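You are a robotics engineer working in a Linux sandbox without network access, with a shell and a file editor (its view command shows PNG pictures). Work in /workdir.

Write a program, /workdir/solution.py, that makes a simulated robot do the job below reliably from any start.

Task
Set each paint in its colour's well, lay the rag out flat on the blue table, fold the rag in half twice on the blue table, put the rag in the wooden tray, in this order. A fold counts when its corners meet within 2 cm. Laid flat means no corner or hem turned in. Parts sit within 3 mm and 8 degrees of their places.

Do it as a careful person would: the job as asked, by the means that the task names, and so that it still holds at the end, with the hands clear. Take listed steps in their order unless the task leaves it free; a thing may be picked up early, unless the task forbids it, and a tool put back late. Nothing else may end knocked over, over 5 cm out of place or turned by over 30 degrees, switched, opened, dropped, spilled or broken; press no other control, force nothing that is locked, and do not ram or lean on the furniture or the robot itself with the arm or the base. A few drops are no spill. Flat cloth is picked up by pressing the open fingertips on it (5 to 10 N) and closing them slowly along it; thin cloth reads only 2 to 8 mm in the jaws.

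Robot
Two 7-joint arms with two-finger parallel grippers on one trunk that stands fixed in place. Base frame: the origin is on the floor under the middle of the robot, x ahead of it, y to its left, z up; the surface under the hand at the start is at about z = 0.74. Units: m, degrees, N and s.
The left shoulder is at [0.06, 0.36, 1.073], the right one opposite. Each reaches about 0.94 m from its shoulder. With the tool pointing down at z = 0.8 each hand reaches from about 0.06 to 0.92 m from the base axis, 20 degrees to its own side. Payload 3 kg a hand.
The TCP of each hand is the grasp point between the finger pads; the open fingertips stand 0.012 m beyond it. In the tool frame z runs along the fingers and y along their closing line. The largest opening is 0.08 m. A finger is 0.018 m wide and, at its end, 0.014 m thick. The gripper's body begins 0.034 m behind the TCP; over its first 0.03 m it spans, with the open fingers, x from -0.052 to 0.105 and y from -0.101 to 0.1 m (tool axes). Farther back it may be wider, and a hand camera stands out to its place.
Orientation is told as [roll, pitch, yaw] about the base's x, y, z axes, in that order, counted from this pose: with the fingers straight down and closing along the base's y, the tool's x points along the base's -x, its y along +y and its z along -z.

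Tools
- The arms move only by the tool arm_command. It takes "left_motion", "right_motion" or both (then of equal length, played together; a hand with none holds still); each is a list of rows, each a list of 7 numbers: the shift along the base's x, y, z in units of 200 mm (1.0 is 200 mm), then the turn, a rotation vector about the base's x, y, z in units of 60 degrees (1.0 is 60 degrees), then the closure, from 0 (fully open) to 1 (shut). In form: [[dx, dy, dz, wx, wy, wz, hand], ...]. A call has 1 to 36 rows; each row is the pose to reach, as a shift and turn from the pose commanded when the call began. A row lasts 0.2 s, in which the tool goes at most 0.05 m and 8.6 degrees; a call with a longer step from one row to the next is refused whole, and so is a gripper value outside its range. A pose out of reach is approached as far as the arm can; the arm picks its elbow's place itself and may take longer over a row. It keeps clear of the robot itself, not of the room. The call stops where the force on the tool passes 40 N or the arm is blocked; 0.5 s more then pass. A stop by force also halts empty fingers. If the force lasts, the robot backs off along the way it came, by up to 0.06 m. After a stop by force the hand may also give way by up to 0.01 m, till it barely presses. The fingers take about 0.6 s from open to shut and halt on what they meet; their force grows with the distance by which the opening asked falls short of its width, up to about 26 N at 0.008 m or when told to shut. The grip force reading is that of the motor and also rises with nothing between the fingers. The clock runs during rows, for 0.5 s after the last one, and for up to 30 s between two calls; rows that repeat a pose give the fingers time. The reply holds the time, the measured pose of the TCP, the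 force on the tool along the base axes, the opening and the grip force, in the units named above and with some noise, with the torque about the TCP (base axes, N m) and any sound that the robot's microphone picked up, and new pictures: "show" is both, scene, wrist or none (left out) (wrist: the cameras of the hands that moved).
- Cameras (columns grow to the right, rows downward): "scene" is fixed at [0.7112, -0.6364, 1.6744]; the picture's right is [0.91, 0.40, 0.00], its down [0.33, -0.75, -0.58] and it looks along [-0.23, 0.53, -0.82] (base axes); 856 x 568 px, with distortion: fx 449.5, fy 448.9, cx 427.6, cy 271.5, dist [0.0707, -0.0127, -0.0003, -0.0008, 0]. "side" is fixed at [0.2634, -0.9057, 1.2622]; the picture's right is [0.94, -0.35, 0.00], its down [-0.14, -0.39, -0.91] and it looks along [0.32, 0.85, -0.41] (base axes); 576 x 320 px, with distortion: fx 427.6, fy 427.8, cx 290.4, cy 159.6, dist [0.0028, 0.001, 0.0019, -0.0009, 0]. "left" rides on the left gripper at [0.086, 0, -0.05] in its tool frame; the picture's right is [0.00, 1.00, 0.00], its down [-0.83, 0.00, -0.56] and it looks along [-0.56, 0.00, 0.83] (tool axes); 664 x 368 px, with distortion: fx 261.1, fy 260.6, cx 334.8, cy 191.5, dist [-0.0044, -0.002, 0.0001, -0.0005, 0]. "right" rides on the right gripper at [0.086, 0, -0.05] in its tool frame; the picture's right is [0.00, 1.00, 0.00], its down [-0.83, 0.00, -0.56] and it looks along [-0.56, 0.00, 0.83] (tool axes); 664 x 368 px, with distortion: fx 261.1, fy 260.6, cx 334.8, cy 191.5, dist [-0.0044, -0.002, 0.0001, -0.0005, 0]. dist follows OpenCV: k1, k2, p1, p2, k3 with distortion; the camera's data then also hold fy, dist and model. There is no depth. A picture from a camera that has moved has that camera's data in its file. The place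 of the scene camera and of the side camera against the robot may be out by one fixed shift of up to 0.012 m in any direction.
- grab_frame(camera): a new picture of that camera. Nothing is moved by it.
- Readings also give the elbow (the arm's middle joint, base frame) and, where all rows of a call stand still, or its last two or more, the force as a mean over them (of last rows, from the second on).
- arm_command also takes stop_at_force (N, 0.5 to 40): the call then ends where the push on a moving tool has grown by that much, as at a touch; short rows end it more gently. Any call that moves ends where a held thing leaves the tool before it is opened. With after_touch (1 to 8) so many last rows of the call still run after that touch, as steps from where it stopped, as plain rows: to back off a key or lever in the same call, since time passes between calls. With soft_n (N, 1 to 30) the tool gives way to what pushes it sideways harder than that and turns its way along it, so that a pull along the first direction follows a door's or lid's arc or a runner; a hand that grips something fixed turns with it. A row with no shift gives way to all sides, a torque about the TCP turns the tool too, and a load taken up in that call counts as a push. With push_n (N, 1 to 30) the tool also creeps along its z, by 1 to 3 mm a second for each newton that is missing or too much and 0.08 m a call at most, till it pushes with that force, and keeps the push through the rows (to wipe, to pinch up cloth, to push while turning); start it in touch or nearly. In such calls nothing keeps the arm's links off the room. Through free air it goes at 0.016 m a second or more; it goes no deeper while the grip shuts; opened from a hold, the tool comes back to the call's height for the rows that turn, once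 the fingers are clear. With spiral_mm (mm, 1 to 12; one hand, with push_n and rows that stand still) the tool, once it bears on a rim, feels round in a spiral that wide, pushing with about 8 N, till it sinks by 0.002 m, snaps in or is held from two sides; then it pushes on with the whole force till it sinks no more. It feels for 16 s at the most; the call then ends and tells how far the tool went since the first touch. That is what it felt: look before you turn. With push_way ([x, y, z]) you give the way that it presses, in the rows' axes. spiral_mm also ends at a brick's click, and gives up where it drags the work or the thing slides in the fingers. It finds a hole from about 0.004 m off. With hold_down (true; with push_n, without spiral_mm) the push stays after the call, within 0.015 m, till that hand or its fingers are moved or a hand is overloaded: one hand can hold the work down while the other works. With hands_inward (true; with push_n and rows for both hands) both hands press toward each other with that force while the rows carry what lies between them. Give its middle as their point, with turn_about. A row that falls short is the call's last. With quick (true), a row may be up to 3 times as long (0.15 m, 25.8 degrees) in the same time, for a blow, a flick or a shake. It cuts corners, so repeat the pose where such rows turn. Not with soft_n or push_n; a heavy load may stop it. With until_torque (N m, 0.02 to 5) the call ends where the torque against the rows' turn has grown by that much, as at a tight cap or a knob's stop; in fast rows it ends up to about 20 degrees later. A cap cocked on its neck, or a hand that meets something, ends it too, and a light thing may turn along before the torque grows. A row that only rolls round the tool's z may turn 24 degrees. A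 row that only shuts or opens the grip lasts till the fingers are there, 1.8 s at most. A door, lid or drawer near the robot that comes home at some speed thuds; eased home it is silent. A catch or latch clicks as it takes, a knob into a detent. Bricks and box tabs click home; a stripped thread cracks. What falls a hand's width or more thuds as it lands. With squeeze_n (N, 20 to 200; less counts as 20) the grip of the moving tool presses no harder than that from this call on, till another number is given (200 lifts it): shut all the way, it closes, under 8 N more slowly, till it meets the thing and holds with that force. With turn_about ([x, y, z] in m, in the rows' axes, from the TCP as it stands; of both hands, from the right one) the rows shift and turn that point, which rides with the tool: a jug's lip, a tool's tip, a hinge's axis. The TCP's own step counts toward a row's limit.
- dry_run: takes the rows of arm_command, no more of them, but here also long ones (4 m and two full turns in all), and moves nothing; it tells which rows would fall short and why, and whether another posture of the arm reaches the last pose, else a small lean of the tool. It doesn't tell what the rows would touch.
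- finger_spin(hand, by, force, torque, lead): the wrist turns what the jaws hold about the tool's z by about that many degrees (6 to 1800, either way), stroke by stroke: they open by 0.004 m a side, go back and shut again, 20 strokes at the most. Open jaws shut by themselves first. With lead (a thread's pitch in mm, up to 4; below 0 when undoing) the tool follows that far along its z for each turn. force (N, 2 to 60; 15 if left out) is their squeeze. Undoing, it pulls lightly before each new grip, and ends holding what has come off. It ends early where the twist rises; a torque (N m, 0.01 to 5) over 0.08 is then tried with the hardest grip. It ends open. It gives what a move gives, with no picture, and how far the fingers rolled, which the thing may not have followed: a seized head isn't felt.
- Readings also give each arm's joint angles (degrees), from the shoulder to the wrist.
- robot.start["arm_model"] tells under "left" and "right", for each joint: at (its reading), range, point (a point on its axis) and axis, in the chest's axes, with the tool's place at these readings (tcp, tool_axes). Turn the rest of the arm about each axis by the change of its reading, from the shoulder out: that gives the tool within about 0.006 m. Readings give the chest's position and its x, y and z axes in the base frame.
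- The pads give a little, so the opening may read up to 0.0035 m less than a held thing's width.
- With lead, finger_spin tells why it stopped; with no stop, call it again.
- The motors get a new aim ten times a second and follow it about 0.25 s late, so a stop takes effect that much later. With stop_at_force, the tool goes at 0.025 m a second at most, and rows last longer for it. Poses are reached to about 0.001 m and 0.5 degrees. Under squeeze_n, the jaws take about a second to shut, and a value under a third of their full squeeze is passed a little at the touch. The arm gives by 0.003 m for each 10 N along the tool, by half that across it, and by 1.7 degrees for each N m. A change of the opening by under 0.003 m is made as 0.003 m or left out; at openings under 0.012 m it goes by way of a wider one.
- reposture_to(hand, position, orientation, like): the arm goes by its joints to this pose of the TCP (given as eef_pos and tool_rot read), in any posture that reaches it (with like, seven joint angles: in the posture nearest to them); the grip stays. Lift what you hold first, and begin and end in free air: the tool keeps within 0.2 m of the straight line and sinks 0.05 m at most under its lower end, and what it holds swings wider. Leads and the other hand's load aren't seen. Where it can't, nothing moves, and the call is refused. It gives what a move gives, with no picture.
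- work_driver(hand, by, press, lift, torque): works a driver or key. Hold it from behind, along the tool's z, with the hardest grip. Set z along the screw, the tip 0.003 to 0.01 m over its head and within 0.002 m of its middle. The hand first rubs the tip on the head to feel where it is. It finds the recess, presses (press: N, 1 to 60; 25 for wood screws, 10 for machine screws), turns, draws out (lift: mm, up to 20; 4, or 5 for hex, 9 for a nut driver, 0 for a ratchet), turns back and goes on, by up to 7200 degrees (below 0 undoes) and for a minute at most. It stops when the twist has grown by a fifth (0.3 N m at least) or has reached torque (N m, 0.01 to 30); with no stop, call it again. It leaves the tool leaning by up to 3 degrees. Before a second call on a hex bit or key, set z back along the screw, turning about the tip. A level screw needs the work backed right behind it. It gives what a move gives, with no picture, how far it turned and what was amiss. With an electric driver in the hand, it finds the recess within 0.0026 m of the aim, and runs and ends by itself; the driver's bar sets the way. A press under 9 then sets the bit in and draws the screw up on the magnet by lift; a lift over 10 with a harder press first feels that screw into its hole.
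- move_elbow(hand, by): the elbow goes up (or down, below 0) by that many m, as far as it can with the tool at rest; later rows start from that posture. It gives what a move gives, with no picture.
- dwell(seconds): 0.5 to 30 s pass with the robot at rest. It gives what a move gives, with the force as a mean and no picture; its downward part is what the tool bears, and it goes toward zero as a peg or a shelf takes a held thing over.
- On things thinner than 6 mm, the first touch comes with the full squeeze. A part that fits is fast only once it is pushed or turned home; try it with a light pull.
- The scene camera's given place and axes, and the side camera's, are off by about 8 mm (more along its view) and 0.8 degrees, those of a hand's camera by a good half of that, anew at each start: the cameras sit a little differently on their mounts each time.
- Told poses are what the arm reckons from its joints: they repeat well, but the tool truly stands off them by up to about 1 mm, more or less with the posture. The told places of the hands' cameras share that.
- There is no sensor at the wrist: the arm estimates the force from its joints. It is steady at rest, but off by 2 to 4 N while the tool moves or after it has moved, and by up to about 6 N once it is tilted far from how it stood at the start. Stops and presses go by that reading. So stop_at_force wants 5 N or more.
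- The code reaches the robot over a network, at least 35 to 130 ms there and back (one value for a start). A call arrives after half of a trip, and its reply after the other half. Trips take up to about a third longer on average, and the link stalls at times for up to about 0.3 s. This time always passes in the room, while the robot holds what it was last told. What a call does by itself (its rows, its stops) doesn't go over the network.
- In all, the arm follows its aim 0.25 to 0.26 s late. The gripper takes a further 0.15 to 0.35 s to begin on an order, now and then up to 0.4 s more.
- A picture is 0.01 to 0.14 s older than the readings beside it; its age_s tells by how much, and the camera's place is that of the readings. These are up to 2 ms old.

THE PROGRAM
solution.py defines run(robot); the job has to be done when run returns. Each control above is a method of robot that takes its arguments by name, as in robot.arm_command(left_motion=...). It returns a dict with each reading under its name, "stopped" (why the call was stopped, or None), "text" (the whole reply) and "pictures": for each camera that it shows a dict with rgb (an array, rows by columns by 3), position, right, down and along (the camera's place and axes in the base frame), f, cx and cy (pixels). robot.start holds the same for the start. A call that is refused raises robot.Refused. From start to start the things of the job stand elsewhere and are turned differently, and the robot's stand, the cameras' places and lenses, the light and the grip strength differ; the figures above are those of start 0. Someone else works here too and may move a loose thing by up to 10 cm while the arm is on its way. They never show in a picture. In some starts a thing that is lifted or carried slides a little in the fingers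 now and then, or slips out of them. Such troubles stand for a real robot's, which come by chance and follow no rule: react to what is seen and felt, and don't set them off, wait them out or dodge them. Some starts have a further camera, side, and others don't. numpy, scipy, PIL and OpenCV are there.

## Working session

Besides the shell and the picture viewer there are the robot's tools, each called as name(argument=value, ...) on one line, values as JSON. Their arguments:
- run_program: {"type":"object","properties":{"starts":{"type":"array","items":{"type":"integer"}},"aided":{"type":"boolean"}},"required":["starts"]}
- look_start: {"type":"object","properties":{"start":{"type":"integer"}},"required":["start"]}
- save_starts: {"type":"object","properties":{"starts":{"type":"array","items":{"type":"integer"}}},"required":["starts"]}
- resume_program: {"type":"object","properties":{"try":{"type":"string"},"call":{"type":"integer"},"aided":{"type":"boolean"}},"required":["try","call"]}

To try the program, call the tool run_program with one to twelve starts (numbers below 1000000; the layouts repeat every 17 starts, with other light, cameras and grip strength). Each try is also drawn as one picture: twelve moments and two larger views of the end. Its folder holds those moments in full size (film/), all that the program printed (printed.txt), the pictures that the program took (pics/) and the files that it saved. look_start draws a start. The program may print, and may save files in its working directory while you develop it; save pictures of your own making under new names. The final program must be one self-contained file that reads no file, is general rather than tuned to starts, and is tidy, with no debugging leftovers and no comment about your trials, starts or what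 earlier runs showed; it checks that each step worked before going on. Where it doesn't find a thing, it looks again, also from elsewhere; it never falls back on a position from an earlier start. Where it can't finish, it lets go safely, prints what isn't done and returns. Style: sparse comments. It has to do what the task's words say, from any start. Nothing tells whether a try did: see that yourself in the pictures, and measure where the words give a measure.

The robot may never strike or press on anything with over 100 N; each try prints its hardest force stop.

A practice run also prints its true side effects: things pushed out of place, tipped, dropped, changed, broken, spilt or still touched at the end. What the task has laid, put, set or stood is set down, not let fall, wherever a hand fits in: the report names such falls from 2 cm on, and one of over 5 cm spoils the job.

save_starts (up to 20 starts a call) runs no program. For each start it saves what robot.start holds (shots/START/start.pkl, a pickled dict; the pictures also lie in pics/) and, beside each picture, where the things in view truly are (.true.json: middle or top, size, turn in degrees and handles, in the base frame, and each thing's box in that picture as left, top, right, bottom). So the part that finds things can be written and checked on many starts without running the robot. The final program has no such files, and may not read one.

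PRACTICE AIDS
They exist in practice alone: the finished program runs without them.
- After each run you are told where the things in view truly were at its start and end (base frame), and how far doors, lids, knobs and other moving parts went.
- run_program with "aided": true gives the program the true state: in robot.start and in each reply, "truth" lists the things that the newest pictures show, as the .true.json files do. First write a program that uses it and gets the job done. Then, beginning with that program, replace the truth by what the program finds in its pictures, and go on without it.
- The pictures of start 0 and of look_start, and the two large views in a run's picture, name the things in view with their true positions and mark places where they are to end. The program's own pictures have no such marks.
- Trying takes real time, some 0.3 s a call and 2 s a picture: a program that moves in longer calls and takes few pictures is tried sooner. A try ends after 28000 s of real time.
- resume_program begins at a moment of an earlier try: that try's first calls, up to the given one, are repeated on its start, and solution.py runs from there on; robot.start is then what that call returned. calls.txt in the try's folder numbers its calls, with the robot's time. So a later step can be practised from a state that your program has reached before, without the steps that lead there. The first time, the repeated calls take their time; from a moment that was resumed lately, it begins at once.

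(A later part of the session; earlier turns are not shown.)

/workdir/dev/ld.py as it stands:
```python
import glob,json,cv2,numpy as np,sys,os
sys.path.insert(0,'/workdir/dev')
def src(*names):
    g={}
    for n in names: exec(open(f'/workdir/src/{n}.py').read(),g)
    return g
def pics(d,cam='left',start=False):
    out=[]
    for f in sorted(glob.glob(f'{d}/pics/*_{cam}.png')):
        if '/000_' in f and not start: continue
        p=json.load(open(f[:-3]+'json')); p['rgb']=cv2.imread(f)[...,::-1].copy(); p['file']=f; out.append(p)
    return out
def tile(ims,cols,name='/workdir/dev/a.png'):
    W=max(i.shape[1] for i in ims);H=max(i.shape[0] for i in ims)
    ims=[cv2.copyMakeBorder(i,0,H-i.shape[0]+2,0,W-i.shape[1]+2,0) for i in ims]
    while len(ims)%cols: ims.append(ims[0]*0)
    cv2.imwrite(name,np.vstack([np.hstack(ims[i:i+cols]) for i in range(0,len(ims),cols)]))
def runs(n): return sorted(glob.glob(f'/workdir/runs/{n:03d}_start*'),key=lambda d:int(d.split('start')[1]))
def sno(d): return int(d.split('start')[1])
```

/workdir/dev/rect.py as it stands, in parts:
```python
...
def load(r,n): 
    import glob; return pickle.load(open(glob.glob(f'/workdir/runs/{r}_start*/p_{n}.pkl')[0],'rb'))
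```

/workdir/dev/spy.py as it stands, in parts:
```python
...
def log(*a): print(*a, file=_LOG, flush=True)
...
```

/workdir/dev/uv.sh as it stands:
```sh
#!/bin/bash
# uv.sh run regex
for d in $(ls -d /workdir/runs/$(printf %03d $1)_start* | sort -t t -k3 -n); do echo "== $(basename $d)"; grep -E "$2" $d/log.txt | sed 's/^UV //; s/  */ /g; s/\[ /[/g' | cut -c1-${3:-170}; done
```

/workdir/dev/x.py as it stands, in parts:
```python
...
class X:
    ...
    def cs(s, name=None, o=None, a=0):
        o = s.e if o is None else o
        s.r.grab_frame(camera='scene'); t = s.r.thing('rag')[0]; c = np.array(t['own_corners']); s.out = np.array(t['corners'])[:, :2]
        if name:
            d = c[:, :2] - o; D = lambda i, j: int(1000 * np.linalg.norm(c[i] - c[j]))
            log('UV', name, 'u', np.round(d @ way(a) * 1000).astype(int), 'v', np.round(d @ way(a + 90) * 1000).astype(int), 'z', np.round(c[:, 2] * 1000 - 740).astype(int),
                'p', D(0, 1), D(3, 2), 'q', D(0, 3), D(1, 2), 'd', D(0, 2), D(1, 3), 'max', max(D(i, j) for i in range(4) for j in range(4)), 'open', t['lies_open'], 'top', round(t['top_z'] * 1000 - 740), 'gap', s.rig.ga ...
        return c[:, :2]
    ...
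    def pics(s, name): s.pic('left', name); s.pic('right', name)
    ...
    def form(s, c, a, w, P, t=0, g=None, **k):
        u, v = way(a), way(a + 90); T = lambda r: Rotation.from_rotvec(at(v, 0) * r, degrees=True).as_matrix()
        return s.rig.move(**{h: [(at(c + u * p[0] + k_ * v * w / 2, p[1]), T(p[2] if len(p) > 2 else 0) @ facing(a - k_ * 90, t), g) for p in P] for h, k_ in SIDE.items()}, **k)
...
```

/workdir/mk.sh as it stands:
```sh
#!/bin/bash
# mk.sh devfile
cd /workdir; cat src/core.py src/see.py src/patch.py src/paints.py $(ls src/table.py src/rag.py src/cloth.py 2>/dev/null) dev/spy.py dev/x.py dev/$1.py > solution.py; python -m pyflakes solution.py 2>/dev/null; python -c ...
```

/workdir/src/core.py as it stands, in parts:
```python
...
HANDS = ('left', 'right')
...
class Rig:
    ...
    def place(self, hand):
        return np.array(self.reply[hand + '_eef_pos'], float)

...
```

```bash
cd /workdir && cat src/patch.py src/paints.py
```

```text
COLOURS = {'red': (357, 14, 0.42), 'yellow': (47, 13, 0.45), 'green': (130, 38, 0.25),
           'blue': (231, 14, 0.45), 'purple': (274, 25, 0.33)}
PAN_TOP = 0.7585
PATCH = {'pan': (PAN_TOP, 0.0405, 0.0245), 'swatch': (0.7445, 0.0275, 0.0145)}


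def rectangle(points, cell):
    """Middle, bearing, length, width and fullness of a region given by its grid points."""
    spread, axes = np.linalg.eigh(np.cov(points.T))
    width, length = np.sqrt(12 * np.maximum(spread, 1e-12))
    return points.mean(0), bearing(axes[:, 1]), length, width, len(points) * cell ** 2 / (length * width)


def measure_patch(view, share, pixel, z):
    cell = 0.0003
    grid = make_grid(view.ground(pixel, z), 0.036, cell)
    plan, inside = view.plan(grid, z, share)
    labels = cv2.connectedComponents(((plan > 0.5) & inside).astype(np.uint8))[1]
    region = labels == labels[len(labels) // 2, len(labels) // 2]
    if not labels[region][0] or region.sum() < 200:
        return None
    return rectangle(grid[region], cell)


def find_patches(view, slack=0.0):
    """The paints and the palette's swatches that are wholly in view: {(kind, colour): (middle, bearing, ...)}."""
    rgb = view.rgb.astype(np.float32)
    chroma = rgb - rgb.mean(-1, keepdims=True)
    hue, saturation, value = hue_saturation(cv2.GaussianBlur(rgb, (0, 0), 0.8))
    found, misfit = {}, {}
    for colour, (middle, reach, least) in COLOURS.items():
        mask = (np.abs(wrap(hue - middle)) < reach) & (saturation > least) & (value > 0.12)
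        count, labels, stats, centres = cv2.connectedComponentsWithStats(mask.astype(np.uint8))
        for i in range(1, count):
            x, y, w, h, area = stats[i]
            if area < 25 or min(x, y, rgb.shape[1] - x - w, rgb.shape[0] - y - h) < 2 or area < 0.35 * w * h:
                continue
            tint = np.median(chroma[labels == i], 0)
            share = chroma @ (tint / (tint @ tint))
            share /= np.maximum(cv2.dilate(cv2.medianBlur(share, 3), np.ones((7, 7), np.uint8)), 0.4)
            share *= cv2.dilate((labels == i).astype(np.uint8), np.ones((5, 5), np.uint8))
            for kind, (z, length, width) in PATCH.items():
                shape = measure_patch(view, share, centres[i], z)
                if shape is None:
                    continue
                off = max(abs(shape[2] - length) - slack * length, abs(shape[3] - width) - slack * width)
                if off < 0.002 and shape[4] > 0.95 and off < misfit.get((kind, colour), 1):
                    found[kind, colour], misfit[kind, colour] = shape, off
    return found


def calibrate(views):
    """The error of a hand camera's mount that makes its views agree on the patches, and what is left."""
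    sights = [{k: v.pixel(at(f[0], PATCH[k[0]][0])) for k, f in find_patches(v, 0.15).items()} for v in views]
    keys = [k for k in itertools.product(PATCH, COLOURS) if sum(k in s for s in sights) > 1]

    def misses(error):
        righted = [View(v.picture, error) for v in views]
        out = []
        for k in keys:
            places = np.array([v.ground(s[k], PATCH[k[0]][0]) for v, s in zip(righted, sights) if k in s])
            out += list((places - places.mean(0)).ravel() / 0.0003)
        return np.r_[out, error / np.repeat([0.008, 0.012], 3)]
    fit = least_squares(misses, np.zeros(6), x_scale=0.005, loss='soft_l1')
    return fit.x, 0.0003 * np.percentile(np.abs(fit.fun), 90) if len(fit.fun) > 30 else np.inf


WELL_OFFSET = 0.0386
PAN_LENGTH = 0.044
PAN_GRIP_Z = 0.7642
PAN_CARRY_Z = 0.787
SEARCH_SPOTS = np.array([[0.57, 0.45], [0.70, 0.60], [0.45, 0.35], [0.70, 0.20], [0.45, 0.70], [0.57, 0.0]])


def easy_yaw(hand, spot, angle):
    """Of the two yaws along a line, the one that leaves the wrist more room."""
    return free_yaw(hand, spot) + wrap(angle - free_yaw(hand, spot), 180)


class Palette:
    """The row of swatches; the wells lie to the left of its bearing."""

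    def __init__(self, view, patches):
        spots = np.array([patches['swatch', c][0] for c in COLOURS])
        self.middle, self.angle = rectangle(spots, 1)[:2]
        white = [view.plan(make_grid(self.middle + side * 0.04 * way(self.angle + 90), (0.1, 0.024), 0.002, self.angle),
                           TABLE_Z)[0].min(-1).mean() for side in (1, -1)]
        self.angle += 180 * (white[1] > white[0])
        self.along = dict(zip(COLOURS, (spots - self.middle) @ way(self.angle)))

    def swatch(self, colour):
        return self.middle + self.along[colour] * way(self.angle)

    def well(self, colour):
        return self.swatch(colour) + WELL_OFFSET * way(self.angle + 90)

    def update(self, patches):
        """Keeps a known place unless most swatches are in view or it has clearly moved."""
        seen = [c for c in COLOURS if ('swatch', c) in patches]
        if not seen:
            return False
        spots = np.array([patches['swatch', c][0] for c in seen])
        if len(seen) < 4 and min(np.linalg.norm(s - self.swatch(c)) for s, c in zip(spots, seen)) < 0.003:
            return True
        along = np.array([self.along[c] for c in seen])
        if len(seen) > 1:
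            self.angle = bearing((along - along.mean()) @ spots)
        else:
            self.angle += wrap(patches['swatch', seen[0]][1] - self.angle, 180)
        self.middle = spots.mean(0) - along.mean() * way(self.angle)
        return True


class Painter:
    """Sets the paints in their wells with the left hand."""

    def __init__(self, rig):
        self.rig = rig
        self.palette = None
        self.pans = {}

    def note(self, view):
        patches = find_patches(view, 0.05)
        self.pans.update({c: patches['pan', c] for c in COLOURS if ('pan', c) in patches})
        if self.palette:
            self.palette.update(patches)
        return patches

    def calibrate(self):
        rig = self.rig
        for spot in SEARCH_SPOTS:
            view = rig.look('left', spot, 0.45, 0, 8)
            patches = find_patches(view, 0.15)
            if len(patches) < 2:
                continue
            middle = np.mean([p[0] for p in patches.values()], 0)
            views = [view, rig.look('left', middle, 0.28, 60)]
            patches.update(find_patches(views[-1], 0.15))
            groups = [[p[0] for k, p in patches.items() if k[0] == kind] for kind in PATCH]
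            if not all(groups):
                continue
            pans, swatches = (np.mean(g, 0) for g in groups)
            views += [rig.look('left', *where) for where in (
                (swatches, 0.17, 0), (pans, 0.13, 0, 34), ((pans + swatches) / 2, 0.26, -90))]
            error, left = calibrate(views)
            log('calib', error, left)
            if left > 0.0012:
                continue
            rig.camera_error['left'] = error
            for view in (View(v.picture, error) for v in views[1:]):
                patches = self.note(view)
                if all(('swatch', c) in patches for c in COLOURS):
                    self.palette = Palette(view, patches)
            if self.palette:
                return
        raise Trouble("the paints and the palette weren't found")

    def search(self, key, spot):
        """Looks for a patch, first round where it was last seen."""
        views = [(spot, 0.28, 0, 10), (self.palette.middle, 0.28, -90), (spot, 0.3, -70)]
        for where in views + [(s, 0.4, 0) for s in SEARCH_SPOTS]:
            if key in self.note(self.rig.look('left', *where)):
                return
        raise Trouble(f"the {key[1]} {key[0]} wasn't found")

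    def find_well(self, colour):
        for _ in range(4):
            spot = self.palette.middle
            patches = self.note(self.rig.look('left', spot, 0.18, easy_yaw('left', spot, self.palette.angle + 90)))
            if sum(kind == 'swatch' for kind, _ in patches) < 3:
                self.search(('swatch', colour), spot)
            elif np.linalg.norm(self.palette.middle - spot) < 0.02:
                return

    def plan(self, colour):
        """Yaws at the paint and at its well, and the least pitch with which the hand gets to both."""
        (spot, angle), well = self.pans[colour][:2], self.palette.well(colour)
        options = []
        for take, put in itertools.product((angle + 90, angle - 90), (self.palette.angle, self.palette.angle + 180)):
            ends = ((spot, take), (well, put))
            margin = min(yaw_margin('left', p, yaw) for p, yaw in ends)
            for pitch in range(-14, 30, 2):
                if all(stretch('left', at(p, PAN_GRIP_Z - 0.004), facing(yaw, pitch)) < FULL_STRETCH for p, yaw in ends):
                    options.append((20 * abs(pitch) + 0.2 * abs(wrap(take - put)) - min(margin, 90) + 900 * (margin < 8),
                                    take, put, pitch))
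        if not options:
            raise Trouble(f'the {colour} paint or its well is out of reach')
        return min(options)[1:]

    def take(self, colour):
        """Returns the yaw and pitch for the well once the paint is in the hand."""
        rig, key = self.rig, ('pan', colour)
        for _ in range(5):
            aim = self.pans[colour][0]
            if key not in self.note(rig.look('left', aim, 0.17, self.plan(colour)[0], opening=0.062)):
                self.search(key, aim)
                continue
            spot, (take, put, pitch) = self.pans[colour][0], self.plan(colour)
            if np.linalg.norm(spot - aim) > 0.03:
                continue
            rig.travel('left', at(spot, 0.79), facing(take, pitch), over=0.79)
            again = find_patches(rig.view('left'), 0.15).get(key)
            log('pan', colour, self.pans[colour], again, take, put, pitch)
            if again and np.linalg.norm(again[0] - spot) < 0.005:
                break
        else:
            return None
        if rig.move(left=(at(spot, PAN_GRIP_Z + abs(pitch) * 0.00015), facing(take, pitch), None), stop_at_force=8):
            rig.grip(['left'], 0.047)
            rig.grip(['left'], 0.03, rest=2, squeeze_n=26)
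            if abs(rig.gap('left') - PAN_LENGTH) < 0.004:
                return put, pitch
        self.let_go()
        return None

    def let_go(self):
        self.rig.grip(['left'], 0.056, rest=1)
        self.rig.move(left=(at(self.rig.place('left'), 0.8), None, None))

    def put(self, colour, yaw, pitch):
        """Carries the paint low, so that it has no way to fall, and presses it home."""
        rig, palette = self.rig, self.palette
        source, source_axes = rig.place('left'), rig.axes('left')
        rig.move(left=(at(source, PAN_CARRY_Z), None, None), step=0.015)
        for _ in range(4):
            aim = palette.well(colour)
            yaw += wrap(palette.angle - yaw, 180)
            axes = facing(yaw, pitch)
            if rig.gap('left') > 0.036:
                rig.move(left=(at(aim, PAN_CARRY_Z), axes, None), step=0.03, rest=1)
            if rig.gap('left') < 0.036:
                self.pans[colour] = ((source[:2] + rig.place('left')[:2]) / 2, yaw + 90)
                return self.let_go()
            patches = find_patches(rig.view('left'))
            swatches = [np.linalg.norm(p[0] - palette.swatch(c)) for (kind, c), p in patches.items() if kind == 'swatch']
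            log('over', np.round(swatches, 4))
            if swatches and min(swatches) < 0.003:
                break
            if not palette.update(patches):
                rig.move(left=(at(source, PAN_CARRY_Z), source_axes, None), step=0.03)
                rig.move(left=(source, None, None), stop_at_force=6)
                return self.let_go()
        rig.move(left=(at(aim, source[2] - 0.001), axes, None), stop_at_force=6)
        log('touch', rig.place('left')[2] - source[2], rig.place('left')[:2] - aim)
        for feel in ({}, {'spiral_mm': 2}):
            if rig.place('left')[2] > source[2] + 0.0025 and rig.gap('left') > 0.036:
                rig.grip(['left'], None, rest=4, push_n=9, push_way=[0, 0, -1], **feel)
            log('seat', rig.place('left')[2] - source[2], rig.place('left')[:2] - aim)
        self.let_go()

    def unset(self):
        """The colours that don't sit down in their wells, as views from several sides tell."""
        palette, sights, seated = self.palette, {c: [] for c in COLOURS}, {}
        self.find_well('red')
        middle = palette.middle + 0.025 * way(palette.angle + 90)
        for side, forward, turn in ((0.075, 0, 90), (-0.075, 0, 90), (0, 30, 90), (0, 25, 0), (0, -15, 90)):
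            yaw = easy_yaw('left', middle, palette.angle + turn)
            view = self.rig.look('left', middle + side * way(yaw + 90), 0.19, yaw, forward)
            for (kind, c), (spot, angle, *_) in self.note(view).items():
                if kind == 'pan' and c not in seated:
                    sights[c].append(np.r_[spot, (view.origin[:2] - spot) / (view.origin[2] - PAN_TOP)])
                    spots, slopes = np.hsplit(np.array(sights[c]) - np.mean(sights[c], 0), 2)
                    if (slopes ** 2).sum() > 0.12:
                        rise = -(spots * slopes).sum() / (slopes ** 2).sum()
                        off = np.mean(sights[c], 0) @ np.r_[np.eye(2), rise * np.eye(2)] - palette.well(c)
                        log('check', c, np.round(off * 1000, 1), round(rise * 1000, 1), round(wrap(angle - palette.angle - 90, 180), 1))
                        seated[c] = (np.linalg.norm(off) < 0.0025 and rise < 0.002
                                     and abs(wrap(angle - palette.angle - 90, 180)) < 5)
            if len(seated) == len(COLOURS):
                break
        return [c for c in COLOURS if not seated.get(c)]

    def set_all(self):
        self.calibrate()
        todo = list(COLOURS)
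        for _ in range(4):
            for colour in todo:
                self.find_well(colour)
                if colour not in self.pans:
                    self.search(('pan', colour), self.palette.middle)
                hold = self.take(colour)
                if hold:
                    self.put(colour, *hold)
            todo = self.unset()
            if not todo:
                return
        raise Trouble('not in their wells: ' + ', '.join(todo))
```

```bash
cd /workdir && dev/uv.sh 39 'UV (S2|S1|F1|F2shut|F2hang|F2laid|F2) ' 150
```

```text
== 039_start6
S1 u [-139 -153 157 176] v [174 -140 -152 165] z [1 4 2 1] p 314 317 q 315 310 d 440 448 max 448 open 1.0 top 11 gap 0.0 0.0
F1 u [-56 -49 -40 -30] v [165 -153 -153 165] z [1 6 1 1] p 317 318 q 26 11 d 317 318 max 318 open 0.48 top 29 gap 0.0294 0.0301
F2shut u [-141 145 146 -142] v [-88 -58 -49 -67] z [1 6 1 1] p 287 288 q 20 10 d 289 287 max 289 open 0.44 top 25 gap 0.0038 0.0035
F2hang u [-109 -97 -102 -121] v [-81 -50 -46 -56] z [66 54 50 54] p 35 21 q 30 7 d 39 24 max 39 open 0.1 top 213 gap 0.0032 0.0032
F2laid u [-70 -61 -66 -73] v [-87 -43 -47 -60] z [1 1 2 1] p 44 14 q 27 6 d 40 20 max 44 open 0.25 top 37 gap 0.0032 0.0032
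F2 u [-70 -61 -67 -73] v [-88 -43 -47 -60] z [1 1 2 1] p 45 14 q 28 7 d 41 20 max 45 open 0.28 top 34 gap 0.0304 0.0301
== 039_start23
S1 u [-140 -157 153 167] v [166 -148 -145 164] z [1 4 1 1] p 314 309 q 307 310 d 427 449 max 449 open 0.96 top 9 gap 0.0 0.0
F1 u [-52 -22 -35 -33] v [148 -145 -160 156] z [2 5 12 9] p 295 316 q 21 21 d 308 301 max 316 open 0.48 top 35 gap 0.0305 0.0298
F2shut u [-132 130 144 -143] v [-81 -54 -67 -58] z [1 5 12 9] p 263 287 q 26 20 d 277 272 max 287 open 0.44 top 36 gap 0.0089 0.0116
F2hang u [-173 -83 -84 -146] v [-81 -72 15 30] z [90 56 23 21] p 96 63 q 133 93 d 147 124 max 147 open 0.13 top 221 gap 0.0031 0.0119
F2laid u [-61 -56 -64 -101] v [-79 -69 24 27] z [1 1 3 11] p 11 37 q 113 93 d 103 106 max 113 open 0.27 top 37 gap 0.0031 0.0118
F2 u [-60 -55 -63 -101] v [-79 -68 24 27] z [1 1 2 11] p 12 39 q 114 92 d 103 106 max 114 open 0.31 top 30 gap 0.0301 0.0298
== 039_start40
S1 u [-146 -156 157 169] v [171 -146 -151 167] z [1 4 1 6] p 317 318 q 315 313 d 442 451 max 451 open 0.99 top 9 gap 0.0 0.0
S2 u [-147 -155 162 169] v [173 -147 -153 167] z [1 4 1 6] p 320 320 q 316 317 d 449 451 max 451 open 1.0 top 7 gap 0.0 0.0
F1 u [-54 -52 -45 -46] v [161 -160 -162 159] z [1 7 2 1] p 320 321 q 8 9 d 322 319 max 322 open 0.49 top 27 gap 0.0299 0.0294
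F2shut u [-145 144 147 -144] v [-68 -75 -66 -59] z [1 6 2 1] p 289 291 q 9 9 d 292 288 max 292 open 0.42 top 30 gap 0.0099 0.0042
F2hang u [-125 -110 -114 -122] v [-69 -71 -68 -51] z [63 56 50 54] p 16 19 q 20 7 d 17 23 max 23 open 0.09 top 215 gap 0.0088 0.0039
F2laid u [-69 -44 -73 -74] v [-72 -79 -69 -52] z [1 1 1 4] p 25 17 q 20 30 d 4 40 max 40 open 0.24 top 40 gap 0.0094 0.0039
F2 u [-69 -44 -73 -74] v [-72 -79 -69 -53] z [1 1 1 4] p 25 16 q 19 30 d 4 39 max 39 open 0.26 top 29 gap 0.0304 0.0299
== 039_start57
S1 u [-138 -146 159 170] v [169 -143 -137 158] z [1 4 2 17] p 312 295 q 308 305 d 426 436 max 436 open 0.96 top 17 gap 0.0 0.0
F1 u [-51 -24 -43 -37] v [151 -141 -159 143] z [1 6 14 1] p 294 302 q 16 27 d 310 284 max 310 open 0.5 top 28 gap 0.0295 0.0295
F2shut u [-136 134 144 -140] v [-67 -61 -82 -64] z [5 6 13 1] p 270 284 q 6 24 d 280 274 max 284 open 0.45 top 25 gap 0.0034 0.0031
F2hang u [-125 -91 -97 -112] v [-59 -66 -79 -58] z [65 60 52 57] p 35 26 q 15 16 d 36 22 max 36 open 0.09 top 214 gap 0.0031 0.0031
F2laid u [-70 -57 -72 -72] v [-61 -68 -86 -59] z [7 1 1 4] p 15 27 q 4 23 d 25 17 max 27 open 0.27 top 36 gap 0.0031 0.0031
F2 u [-70 -57 -73 -73] v [-61 -68 -86 -59] z [7 1 1 4] p 15 27 q 4 24 d 25 18 max 27 open 0.29 top 29 gap 0.0301 0.0301
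== 039_start74
S1 u [-133 -145 164 177] v [175 -137 -138 176] z [1 4 2 1] p 312 314 q 310 309 d 431 449 max 449 open 0.96 top 11 gap 0.0 0.0
F1 u [-51 -71 -37 -41] v [165 -154 -160 157] z [2 4 1 1] p 320 316 q 13 34 d 325 312 max 325 open 0.53 top 26 gap 0.0301 0.0297
F2shut u [-145 125 142 -141] v [-89 -97 -59 -75] z [1 3 3 1] p 270 283 q 14 41 d 289 266 max 289 open 0.47 top 27 gap 0.0044 0.0044
F2hang u [-117 -93 -113 -125] v [-91 -88 -54 -64] z [64 69 48 54] p 24 16 q 29 44 d 40 42 max 44 open 0.08 top 213 gap 0.0042 0.0044
F2laid u [-64 -41 -73 -71] v [-99 -95 -57 -73] z [1 1 1 4] p 23 16 q 27 49 d 42 37 max 49 open 0.26 top 37 gap 0.0042 0.0044
F2 u [-64 -41 -73 -72] v [-99 -95 -56 -73] z [1 1 1 3] p 23 17 q 27 50 d 43 38 max 50 open 0.29 top 23 gap 0.0301 0.0304
== 039_start91
S1 u [-137 -153 156 176] v [175 -138 -147 165] z [1 4 2 1] p 313 312 q 313 309 d 435 447 max 447 open 0.99 top 11 gap 0.0 0.0
S2 u [-141 -153 164 176] v [180 -139 -151 163] z [1 4 1 1] p 319 314 q 317 317 d 450 446 max 450 open 1.0 top 7 gap 0.0 0.0
F1 u [-45 -52 -48 -72] v [164 -156 -173 143] z [1 10 7 6] p 320 316 q 34 16 d 336 299 max 336 open 0.55 top 17 gap 0.0299 0.0304
F2shut u [-143 126 145 -135] v [-73 -75 -74 -88] z [1 9 8 6] p 268 280 q 17 18 d 287 261 max 287 open 0.47 top 27 gap 0.0039 0.0043
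F2hang u [-118 -104 -105 -119] v [-69 -69 -69 -76] z [64 67 48 55] p 14 17 q 11 19 d 20 20 max 20 open 0.09 top 214 gap 0.0027 0.0041
F2laid u [-68 -45 -72 -64] v [-74 -68 -75 -78] z [9 1 1 11] p 25 13 q 6 27 d 9 23 max 27 open 0.25 top 38 gap 0.0027 0.0041
F2 u [-66 -45 -72 -67] v [-76 -68 -75 -82] z [7 1 1 8] p 23 11 q 6 27 d 8 27 max 27 open 0.28 top 29 gap 0.0298 0.0301
== 039_start108
S1 u [-141 -153 158 175] v [174 -142 -152 165] z [1 4 2 1] p 316 317 q 316 311 d 442 449 max 449 open 1.0 top 11 gap 0.0 0.0
F1 u [-52 -50 -47 -46] v [159 -159 -162 158] z [2 8 4 1] p 318 319 q 5 5 d 321 316 max 321 open 0.48 top 19 gap 0.0295 0.0304
F2shut u [-143 141 145 -140] v [-62 -69 -68 -57] z [2 9 5 1] p 284 285 q 6 6 d 288 281 max 288 open 0.42 top 29 gap 0.007 0.0056
F2hang u [-117 -98 -97 -121] v [-62 -60 -65 -43] z [65 55 49 54] p 21 32 q 22 7 d 25 28 max 32 open 0.1 top 216 gap 0.0065 0.005
F2laid u [-72 -26 -72 -73] v [-63 -58 -66 -46] z [3 1 1 4] p 46 20 q 17 46 d 3 48 max 48 open 0.23 top 41 gap 0.0065 0.005
F2 u [-72 -26 -72 -73] v [-64 -58 -66 -46] z [3 1 1 4] p 46 20 q 18 46 d 2 48 max 48 open 0.24 top 35 gap 0.0304 0.0301
== 039_start125
S1 u [-129 -147 162 181] v [176 -137 -143 171] z [1 4 2 1] p 313 314 q 310 309 d 431 449 max 449 open 0.96 top 10 gap 0.0 0.0
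F1 u [-49 -72 -38 -45] v [176 -143 -160 158] z [1 3 2 3] p 319 317 q 18 37 d 336 301 max 336 open 0.52 top 19 gap 0.03 0.0296
F2shut u [-142 124 145 -133] v [-75 -94 -64 -66] z [1 2 2 1] p 265 277 q 12 36 d 286 257 max 286 open 0.44 top 37 gap 0.0035 0.0031
F2hang u [-132 -92 -113 -136] v [-35 -79 -60 -36] z [67 67 47 55] p 59 34 q 12 34 d 37 62 max 62 open 0.1 top 224 gap 0.0035 0.0031
F2laid u [-61 -40 -73 -71] v [-36 -91 -59 -38] z [7 1 1 10] p 59 22 q 10 45 d 26 62 max 62 open 0.24 top 51 gap 0.0035 0.0031
F2 u [-61 -40 -74 -72] v [-36 -91 -58 -38] z [8 1 1 10] p 59 22 q 11 47 d 26 62 max 62 open 0.27 top 40 gap 0.0296 0.03
== 039_start142
S1 u [-142 -154 156 173] v [170 -143 -151 166] z [1 4 2 2] p 313 317 q 315 310 d 438 449 max 449 open 0.99 top 10 gap 0.0 0.0
S2 u [-144 -152 165 172] v [174 -144 -154 165] z [1 4 1 2] p 318 319 q 316 317 d 450 447 max 450 open 1.0 top 7 gap 0.0 0.0
F1 u [-45 -50 -47 -69] v [161 -158 -175 144] z [1 9 7 10] p 319 319 q 30 17 d 335 302 max 335 open 0.55 top 16 gap 0.0303 0.0303
F2shut u [-143 124 144 -138] v [-57 -82 -81 -74] z [1 9 8 11] p 268 282 q 20 19 d 288 262 max 288 open 0.47 top 30 gap 0.0116 0.0048
F2hang u [-127 -82 -97 -128] v [-62 -75 -83 -65] z [68 75 55 56] p 47 35 q 12 26 d 38 50 max 50 open 0.09 top 215 gap 0.0109 0.0034
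F2laid u [-66 -21 -68 -70] v [-64 -68 -89 -68] z [5 1 1 2] p 45 21 q 6 51 d 25 49 max 51 open 0.26 top 40 gap 0.0037 0.0034
F2 u [-66 -21 -68 -70] v [-64 -68 -89 -68] z [5 1 1 2] p 45 21 q 6 51 d 25 49 max 51 open 0.29 top 27 gap 0.0299 0.0306
== 039_start159
S1 u [-148 -157 158 166] v [169 -148 -151 164] z [1 5 2 7] p 317 315 q 314 315 d 442 449 max 449 open 0.99 top 9 gap 0.0 0.0
F1 u [-52 -50 -43 -64] v [158 -159 -166 148] z [1 9 4 1] p 316 315 q 15 11 d 323 307 max 323 open 0.52 top 26 gap 0.0297 0.0305
F2shut u [-139 129 146 -135] v [-55 -64 -56 -65] z [2 8 3 1] p 268 280 q 10 19 d 285 263 max 285 open 0.44 top 34 gap 0.0032 0.0037
F2hang u [-129 -93 -96 -116] v [-47 -61 -50 -45] z [70 70 51 61] p 38 22 q 15 22 d 38 29 max 38 open 0.11 top 218 gap 0.0032 0.0037
F2laid u [-64 -42 -66 -69] v [-60 -58 -52 -57] z [4 1 1 3] p 22 6 q 5 24 d 8 27 max 27 open 0.23 top 45 gap 0.0032 0.0037
F2 u [-64 -42 -66 -69] v [-60 -58 -52 -57] z [4 1 1 3] p 22 6 q 5 24 d 8 27 max 27 open 0.27 top 33 gap 0.0302 0.0297
== 039_start176
S1 u [-148 -164 148 161] v [161 -153 -151 162] z [1 4 2 1] p 314 313 q 309 312 d 430 452 max 452 open 0.96 top 10 gap 0.0 0.0
F1 u [-53 -49 -45 -48] v [159 -161 -161 158] z [3 7 3 1] p 319 319 q 5 5 d 320 318 max 320 open 0.49 top 29 gap 0.0297 0.0304
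F2shut u [-145 121 126 -144] v [-65 -92 -87 -60] z [3 6 2 1] p 266 271 q 5 8 d 271 266 max 271 open 0.43 top 28 gap 0.0108 0.0039
F2hang u [-132 -94 -112 -133] v [-47 -83 -85 -32] z [47 72 64 42] p 58 61 q 15 19 d 46 70 max 70 open 0.09 top 212 gap 0.0087 0.0037
F2laid u [-91 -38 -56 -87] v [-41 -86 -79 -27] z [1 1 1 1] p 69 60 q 14 19 d 51 76 max 76 open 0.28 top 37 gap 0.0087 0.0035
F2 u [-91 -38 -56 -87] v [-41 -86 -79 -27] z [1 1 1 1] p 69 60 q 14 19 d 51 76 max 76 open 0.29 top 33 gap 0.0299 0.0294
== 039_start193
S1 u [-141 -153 156 174] v [171 -143 -151 167] z [1 4 2 1] p 314 318 q 315 309 d 438 450 max 450 open 0.99 top 11 gap 0.0 0.0
S2 u [-143 -152 165 174] v [174 -144 -154 166] z [1 4 1 1] p 318 320 q 317 317 d 449 449 max 449 open 1.0 top 7 gap 0.0 0.0
F1 u [-45 -49 -46 -71] v [164 -157 -173 146] z [1 10 6 12] p 321 319 q 33 17 d 337 303 max 337 open 0.56 top 17 gap 0.0296 0.0299
F2shut u [-138 122 143 -139] v [-64 -86 -84 -74] z [3 10 6 12] p 260 282 q 13 21 d 281 260 max 282 open 0.47 top 30 gap 0.0111 0.0036
F2hang u [-119 -73 -87 -124] v [-57 -70 -80 -63] z [66 77 55 53] p 49 40 q 15 27 d 40 56 max 56 open 0.09 top 216 gap 0.0112 0.0034
F2laid u [-62 -17 -62 -69] v [-71 -69 -92 -73] z [11 1 1 11] p 46 22 q 7 50 d 23 53 max 53 open 0.25 top 41 gap 0.0111 0.0034
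F2 u [-62 -17 -63 -69] v [-70 -69 -92 -73] z [11 1 1 11] p 46 22 q 7 51 d 24 53 max 53 open 0.28 top 26 gap 0.0302 0.0304
```

```bash
cd /workdir && ls runs/039_start108 | head -80 | tr '\n' ' '; tail -32 runs/039_start108/calls.txt | cut -c1-120; grep -n "UV F2" runs/039_start108/log.txt | cut -c1-60; python - <<'E'
import json,glob
f=sorted(glob.glob('runs/039_start108/truth_*.json'),key=lambda s:int(s.split('_')[-1][:-5]))[-1]
for t in json.load(open(f)):
    if t['name'] in('rag','cloth tray'): print(t)
E
```

```text
calls.txt film film.png log.txt pics printed.txt solution.py t_A.png t_F1.png t_F2.png t_S.png truth_1.json truth_100.json truth_101.json truth_102.json truth_104.json truth_105.json truth_106.json truth_109.json truth_112.json truth_17.json truth_18.json truth_21.json truth_22.json truth_24.json truth_28.json truth_31.json truth_32.json truth_41.json truth_43.json truth_46.json truth_47.json truth_55.json truth_56.json truth_57.json truth_59.json truth_61.json truth_62.json truth_63.json truth_66.json truth_67.json truth_68.json truth_70.json truth_71.json truth_72.json truth_75.json truth_78.json truth_79.json truth_87.json truth_88.json truth_89.json truth_9.json truth_91.json truth_95.json truth_96.json truth_97.json v_A0_l.png v_A0_r.png v_A1_l.png v_A1_r.png v_F1down_l.png v_F1down_r.png v_F1hang_l.png v_F1hang_r.png v_F1laid_l.png v_F1laid_r.png v_F1shut_l.png v_F1shut_r.png v_F2down_l.png v_F2down_r.png v_F2hang_l.png v_F2hang_r.png v_F2laid_l.png v_F2laid_r.png v_F2shut_l.png v_F2shut_r.png 81 129.5 s move_elbow
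82 130.3 s move_elbow
83 131.7 s arm_command
84 133.8 s arm_command
85 135.5 s arm_command
86 136.5 s arm_command
87 136.6 s grab_frame
88 136.7 s grab_frame
89 136.8 s grab_frame
90 140.1 s arm_command
91 140.2 s grab_frame
92 141.5 s arm_command
93 148.3 s arm_command
94 154.2 s arm_command
95 154.3 s grab_frame
96 154.4 s grab_frame
97 154.5 s grab_frame
98 157.3 s arm_command
99 160.3 s arm_command
100 160.3 s grab_frame
101 160.4 s grab_frame
102 160.5 s grab_frame
103 164.5 s arm_command
104 164.6 s grab_frame
105 164.7 s grab_frame
106 164.8 s grab_frame
107 175.6 s arm_command
108 176.9 s arm_command
109 177.0 s grab_frame
110 180.0 s arm_command
111 182.8 s arm_command
112 182.9 s grab_frame
199:UV F2down u [-160  158  161 -159] v [-74 -72 -69 -68] z 
206:UV F2gath u [-147  145  147 -145] v [-74 -73 -70 -68] z 
217:UV F2shut u [-143  141  145 -140] v [-62 -69 -68 -57] z 
227:UV F2hang u [-117  -98  -97 -121] v [-62 -60 -65 -43] z 
234:UV F2laid u [-72 -26 -72 -73] v [-63 -58 -66 -46] z [3 1
244:UV F2 u [-72 -26 -72 -73] v [-64 -58 -66 -46] z [3 1 1 4
{'name': 'rag', 'centre': [0.615, 0.007, 0.749], 'corners': [[0.528, -0.066, 0.741], [0.682, -0.075, 0.756], [0.685, 0.068, 0.751], [0.551, 0.09, 0.749]], 'top_z': 0.775, 'own_corners': [[0.528, -0.064, 0.743], [0.574, -0.058, 0.741], [0.528, -0.066, 0.741], [0.527, -0.046, 0.744]], 'lies_open': 0.24}
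{'name': 'cloth tray', 'top': [0.5, -0.418, 0.745], 'size': [0.23, 0.23], 'yaw': -90.0}
```

```bash
cd /workdir && cat dev/sheet.py && python - <<'E'
import cv2,numpy as np
d='runs/039_start108/'
ims=[cv2.imread(d+f'v_{n}_{h}.png') for n in('F2shut','F2hang','F2laid') for h in 'lr']
cv2.imwrite('dev/a.png',np.vstack([np.hstack(ims[i:i+2]) for i in (0,2,4)]))
E
```

```text
from ld import *
n=int(sys.argv[1]); sc=float(sys.argv[2]); names=sys.argv[3].split(','); sel=[int(a) for a in sys.argv[5:]]; mode=sys.argv[4] if len(sys.argv)>4 else 'h'
ds=[d for d in runs(n) if not sel or sno(d) in sel]
def get(d,nm):
    im=cv2.imread(f'{d}/{nm}.png')
    if im is None: return np.zeros((10,10,3),np.uint8)
    if nm.startswith('v_'): im=im[60:330,150:520]
    im=cv2.resize(im,None,fx=sc,fy=sc,interpolation=cv2.INTER_AREA); cv2.putText(im,f'{sno(d)} {nm[2:]}',(3,12),0,.4,(0,255,255),1); return im
if mode=='h': tile([get(d,nm) for nm in names for d in ds],len(ds))
elif mode=='v': tile([get(d,nm) for d in ds for nm in names],len(names))
else: tile([get(d,nm) for d in ds for nm in names],int(mode))
```

View /workdir/dev/a.png

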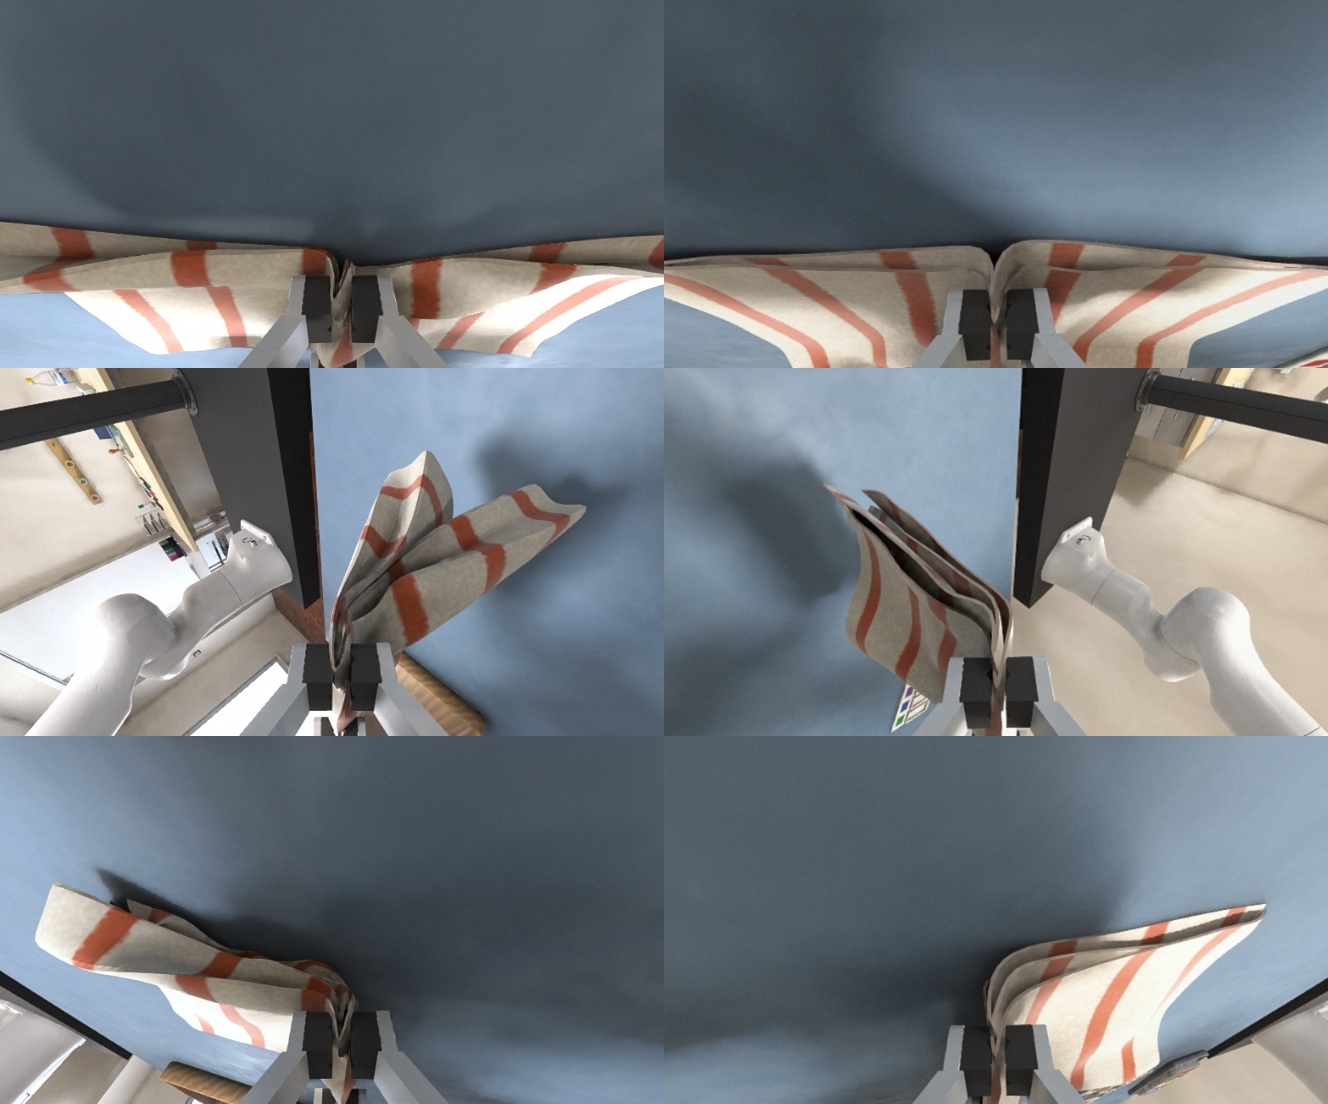

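```bash
cd /workdir && cat > dev/q2.py <<'E'

def run(robot):
    x = X(robot); rig = x.rig; rig.opening = {h: 0.0 for h in HANDS}
    w = np.linalg.norm(rig.place('left') - rig.place('right')); o = x.o; log('w', w)
    V = {
     'a': [(-0.2, 0.93, 0), (-0.15, 0.895, 0), (-0.07, 0.885, 0), (0.0, 0.84, 0), (0.05, 0.80, 0), (0.08, 0.768, 0)],
     'b': [(-0.2, 0.93, 20), (-0.15, 0.89, 20), (-0.07, 0.875, 20), (0.0, 0.835, 20), (0.05, 0.80, 20), (0.08, 0.773, 15)],
     'c': [(-0.2, 0.93, 0), (-0.18, 0.90, 0), (0.06, 0.79, 0), (0.08, 0.768, 0)],
     'd': [(-0.2, 0.93, 0), (-0.18, 0.88, 0), (-0.05, 0.88, 0), (0.0, 0.86, 0), (0.05, 0.81, 0), (0.08, 0.768, 0)],
    }
    for n, P in V.items():
        x.form(o, 0, w, [(P[0][0], 0.95, P[0][2])], -12, step=0.03, rest=3); x.cs(n + 'hang', o, 0)
        for i, p in enumerate(P):
            x.form(o, 0, w, [p], -12, step=0.02); 
            if i: x.cs(n + str(i), o, 0)
        x.pics(n)
        x.form(o, 0, w, [(0.05, 0.83, 0), (0, 0.95, 0)], -12, step=0.03)
E
./mk.sh q2; sed -n 215,228p runs/039_start108/log.txt | cut -c1-150
```

```text
    r [0.5783, 0.0069, 0.7613] [-0.1, -12.1, 44.9] F=[0.7, -0.9, -0.6] gap=0.0056 gf=4.6 q=[25, 41, 9, 114, -13, 14, -1]
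#95 pic scene
UV F2shut u [-143  141  145 -140] v [-62 -69 -68 -57] z [2 9 5 1] p 284 285 q 6 6 d 288 281 max 288 open 0.42 top 29 gap 0.007 0.0056
#96 pic left
#97 pic right
#98 t=157.3 (32s) 11 
    l [0.6545, 0.0829, 0.9493] [-0.2, -12.1, -134.8] F=[2.9, 0.5, -1.3] gap=0.007 gf=10.4 q=[3, 30, 22, 97, 0, 60, -112]
    r [0.5774, 0.0055, 0.9503] [0.1, -11.6, 45.0] F=[0.1, -1.2, -2.0] gap=0.0056 gf=4.2 q=[18, 19, 17, 117, -6, 34, -7]
#99 t=160.3 (31s) 12 
    l [0.5009, 0.055, 0.9504] [-45.5, -8.6, -81.4] F=[3.2, 0.7, -0.4] gap=0.0065 gf=9.1 q=[6, 28, 20, 102, 21, 87, -65]
    r [0.5001, -0.0548, 0.9493] [45.8, -8.5, 81.1] F=[0.6, 1.5, -0.4] gap=0.005 gf=3.6 q=[-3, 30, 31, 102, 17, 86, -62]
#100 pic scene
UV F2hang u [-117  -98  -97 -121] v [-62 -60 -65 -43] z [65 55 49 54] p 21 32 q 22 7 d 25 28 max 32 open 0.1 top 216 gap 0.0065 0.005
#101 pic left
```

resume_program(try="039_start108", call=98, aided=true)

```text
start 108: the program ran to its end; ended at 213 s after 61 calls; force stops 0; side effects: cloth tray was pushed out of place; paint cloth is still touched; picture: runs/040_start108/film.png
truly, at the start (base frame, m): enamel palette middle [0.499, 0.372, 0.745], turned 59.0 degrees; paint pan middle [0.314, 0.455, 0.751], turned -86.0 degrees; paint pan middle [0.32, 0.362, 0.751], turned -81.0 degrees; paint pan middle [0.307, 0.548, 0.751], turned -91.0 degrees; paint pan middle [0.31, 0.501, 0.751], turned -81.0 degrees; paint pan middle [0.317, 0.409, 0.751], turned -91.0 degrees; rag middle [0.467, 0.144, 0.75], its own corners [[0.325, 0.244, 0.741], [0.329, 0.07, 0.744], [0.614, 0.023, 0.741], [0.604, 0.236, 0.741]], 59% lying open; blue table top [0.595, 0.14, 0.74], turned 90.0 degrees; cloth tray top [0.512, -0.154, 0.745], turned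 -74.0 degrees; wooden tray middle [0.512, -0.154, 0.755], turned -74.0 degrees; grey paint tray middle [0.314, 0.455, 0.745], turned -86.0 degrees
truly, at the end (base frame, m): enamel palette middle [0.499, 0.372, 0.745], turned 59.0 degrees; paint pan middle [0.314, 0.455, 0.751], turned -86.0 degrees; paint pan middle [0.32, 0.362, 0.751], turned -81.0 degrees; paint pan middle [0.307, 0.548, 0.751], turned -91.0 degrees; paint pan middle [0.31, 0.501, 0.751], turned -81.0 degrees; paint pan middle [0.317, 0.409, 0.751], turned -91.0 degrees; rag middle [0.598, 0.006, 0.871], its own corners [[0.588, -0.065, 0.792], [0.612, -0.053, 0.793], [0.607, -0.074, 0.785], [0.583, -0.043, 0.79]], 8% lying open; blue table top [0.595, 0.14, 0.74], turned 90.0 degrees; cloth tray top [0.5, -0.418, 0.745], turned -90.0 degrees; wooden tray middle [0.5, -0.418, 0.755], turned -90.0 degrees
```

```bash
cd /workdir; dev/uv.sh 40 'UV|STOP' 130
```

```text
== 040_start108
ahang u [-209 -190 -187 -213] v [-62 -53 -66 -49] z [52 53 45 48] p 21 31 q 14 15 d 23 23 max 31 open 0.09 top 216 gap 0.0067 0.00
a1 u [-171 -147 -156 -173] v [-64 -57 -69 -48] z [1 1 1 1] p 25 27 q 16 15 d 15 27 max 27 open 0.1 top 160 gap 0.0067 0.0054
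a2 u [-120 -103 -118 -121] v [-63 -49 -69 -51] z [1 1 1 1] p 22 18 q 12 25 d 6 18 max 25 open 0.1 top 151 gap 0.0067 0.0054
a3 u [-98 -74 -98 -100] v [-66 -52 -70 -53] z [3 1 1 4] p 27 17 q 13 30 d 4 26 max 30 open 0.18 top 107 gap 0.0067 0.0054
a4 u [-80 -57 -80 -82] v [-62 -51 -66 -50] z [3 1 1 3] p 25 16 q 12 27 d 4 25 max 27 open 0.21 top 67 gap 0.0067 0.0054
a5 u [-63 -45 -63 -64] v [-64 -53 -68 -52] z [3 1 1 3] p 21 16 q 12 23 d 4 19 max 23 open 0.23 top 35 gap 0.007 0.0054
bhang u [-221 -204 -202 -227] v [-62 -53 -71 -45] z [57 54 46 52] p 19 36 q 18 19 d 23 24 max 36 open 0.09 top 218 gap 0.0067 0.00
b1 u [-185 -155 -167 -186] v [-64 -56 -74 -45] z [1 1 1 1] p 31 34 q 19 21 d 20 32 max 34 open 0.11 top 156 gap 0.0067 0.0052
b2 u [-139 -116 -135 -140] v [-64 -58 -74 -49] z [1 1 1 2] p 23 25 q 15 24 d 10 25 max 25 open 0.13 top 141 gap 0.0067 0.0052
b3 u [-109 -89 -107 -112] v [-67 -59 -76 -52] z [4 1 1 5] p 21 24 q 15 24 d 9 24 max 24 open 0.19 top 101 gap 0.0067 0.0052
b4 u [-84 -66 -84 -88] v [-65 -57 -73 -50] z [3 1 1 4] p 19 23 q 15 24 d 8 23 max 24 open 0.21 top 66 gap 0.0067 0.0052
b5 u [-65 -49 -66 -68] v [-63 -55 -71 -48] z [3 1 1 4] p 18 23 q 15 23 d 8 20 max 23 open 0.23 top 39 gap 0.0067 0.0052
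chang u [-211 -194 -188 -217] v [-61 -49 -69 -44] z [52 53 44 50] p 20 38 q 18 22 d 25 23 max 38 open 0.08 top 218 gap 0.0067 0.00
c1 u [-193 -173 -175 -198] v [-64 -54 -72 -47] z [2 3 1 1] p 22 33 q 17 18 d 19 26 max 33 open 0.08 top 167 gap 0.0067 0.0052
c2 u [-76 -55 -71 -78] v [-62 -50 -71 -47] z [2 1 1 3] p 24 25 q 15 26 d 10 23 max 26 open 0.22 top 57 gap 0.0067 0.0052
c3 u [-62 -46 -61 -64] v [-64 -50 -71 -49] z [2 1 1 4] p 21 22 q 15 25 d 7 18 max 25 open 0.23 top 37 gap 0.0068 0.0052
dhang u [-219 -202 -202 -226] v [-64 -52 -74 -45] z [54 54 45 51] p 20 38 q 20 23 d 21 25 max 38 open 0.09 top 218 gap 0.0067 0.00
d1 u [-210 -183 -195 -213] v [-65 -53 -75 -36] z [1 1 1 1] p 29 42 q 29 25 d 18 34 max 42 open 0.11 top 147 gap 0.0067 0.0052
d2 u [-106 -85 -105 -108] v [-66 -55 -72 -47] z [1 1 1 3] p 23 25 q 19 26 d 6 24 max 26 open 0.12 top 147 gap 0.0067 0.0052
d3 u [-78 -58 -76 -80] v [-68 -56 -74 -50] z [2 1 1 4] p 23 24 q 18 25 d 6 23 max 25 open 0.15 top 127 gap 0.0067 0.0052
d4 u [-73 -53 -72 -75] v [-67 -56 -73 -49] z [2 1 1 4] p 22 24 q 18 25 d 6 23 max 25 open 0.2 top 77 gap 0.0067 0.0052
d5 u [-62 -46 -63 -64] v [-65 -53 -70 -46] z [3 1 1 5] p 20 24 q 19 24 d 5 19 max 24 open 0.23 top 36 gap 0.0068 0.0052
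```

```bash
cd /workdir && grep -E '^#.* t=' runs/039_start108/log.txt | awk '{print $1,$2,$3,$4,$5,$6}' | tr '\n' ';' | fold -w 220
```

```text
#2 t=2.5 (2s) 9  ;#3 t=4.5 (2s) 7  ;#4 t=6.4 (2s) 1 stop_at_force=8 ;#5 t=8.2 (3s) 3 squeeze_n=60 ;#6 t=11.3 (5s) 12  ;#7 t=12.7 (2s) 2  ;#8 t=13.6 (2s) 2  ;#10 t=17.4 (3s) 13  ;#11 t=18.3 (1s) move_elbow hand=left by=0.
2;#12 t=19.4 (1s) move_elbow hand=right by=0.2;#13 t=20.8 (2s) 4  ;#14 t=22.6 (4s) 1 stop_at_force=6 ;#15 t=24.4 (6s) 1 stop_at_force=6 ;#16 t=25.4 (3s) 2 push_n=7 ;#19 t=31.6 (17s) 6 push_n=7 ;#20 t=37.5 (18s) 3 push_n=
7 squeeze_n=26;#23 t=42.5 (16s) 21  ;#25 t=47.6 (15s) 22  ;#26 t=49.4 (4s) 3  ;#27 t=51.0 (2s) 4  ;#29 t=54.0 (2s) 12  ;#30 t=56.8 (2s) 11  ;#33 t=60.3 (3s) 9  ;#34 t=61.1 (1s) move_elbow hand=left by=0.2;#35 t=62.0 (1s)
 move_elbow hand=right by=0.2;#36 t=64.1 (3s) 4  ;#37 t=66.0 (3s) 1 stop_at_force=6 ;#38 t=67.8 (4s) 1 stop_at_force=6 ;#39 t=68.7 (3s) 2 push_n=4 ;#40 t=70.5 (5s) 6 push_n=4 ;#42 t=72.0 (2s) 4  ;#44 t=74.8 (2s) 10  ;#45
 t=77.6 (3s) 11  ;#48 t=80.3 (3s) 10  ;#49 t=81.2 (1s) move_elbow hand=left by=0.2;#50 t=82.1 (1s) move_elbow hand=right by=0.2;#51 t=83.5 (2s) 4  ;#52 t=85.3 (7s) 1 stop_at_force=6 ;#53 t=87.1 (18s) 1 stop_at_force=6 ;#
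54 t=88.1 (4s) 2 push_n=8 ;#58 t=99.4 (81s) 9 push_n=8 ;#60 t=105.5 (49s) 3 squeeze_n=26 push_n=8;#64 t=108.5 (23s) 11  ;#65 t=111.7 (28s) 13  ;#69 t=116.0 (48s) 17  ;#73 t=117.6 (11s) 3  ;#74 t=119.0 (12s) 4  ;#76 t=122
.4 (6s) 13  ;#77 t=124.3 (3s) 6  ;#80 t=128.6 (6s) 15  ;#81 t=129.5 (1s) move_elbow hand=left by=0.2;#82 t=130.3 (2s) move_elbow hand=right by=0.2;#83 t=131.7 (4s) 4  ;#84 t=133.8 (15s) 1 stop_at_force=6 ;#85 t=135.5 (18
s) 1 stop_at_force=6 ;#86 t=136.5 (9s) 2 push_n=8 ;#90 t=140.1 (29s) 4 push_n=8 ;#92 t=141.5 (11s) 1  ;#93 t=148.3 (48s) 4  ;#94 t=154.2 (50s) 3 squeeze_n=26 ;#98 t=157.3 (32s) 11  ;#99 t=160.3 (31s) 12  ;#103 t=164.5 (6
5s) 17  ;#107 t=175.6 (91s) 3  ;#108 t=176.9 (7s) 4  ;#110 t=180.0 (4s) 12  ;#111 t=182.8 (4s) 11  ;
```

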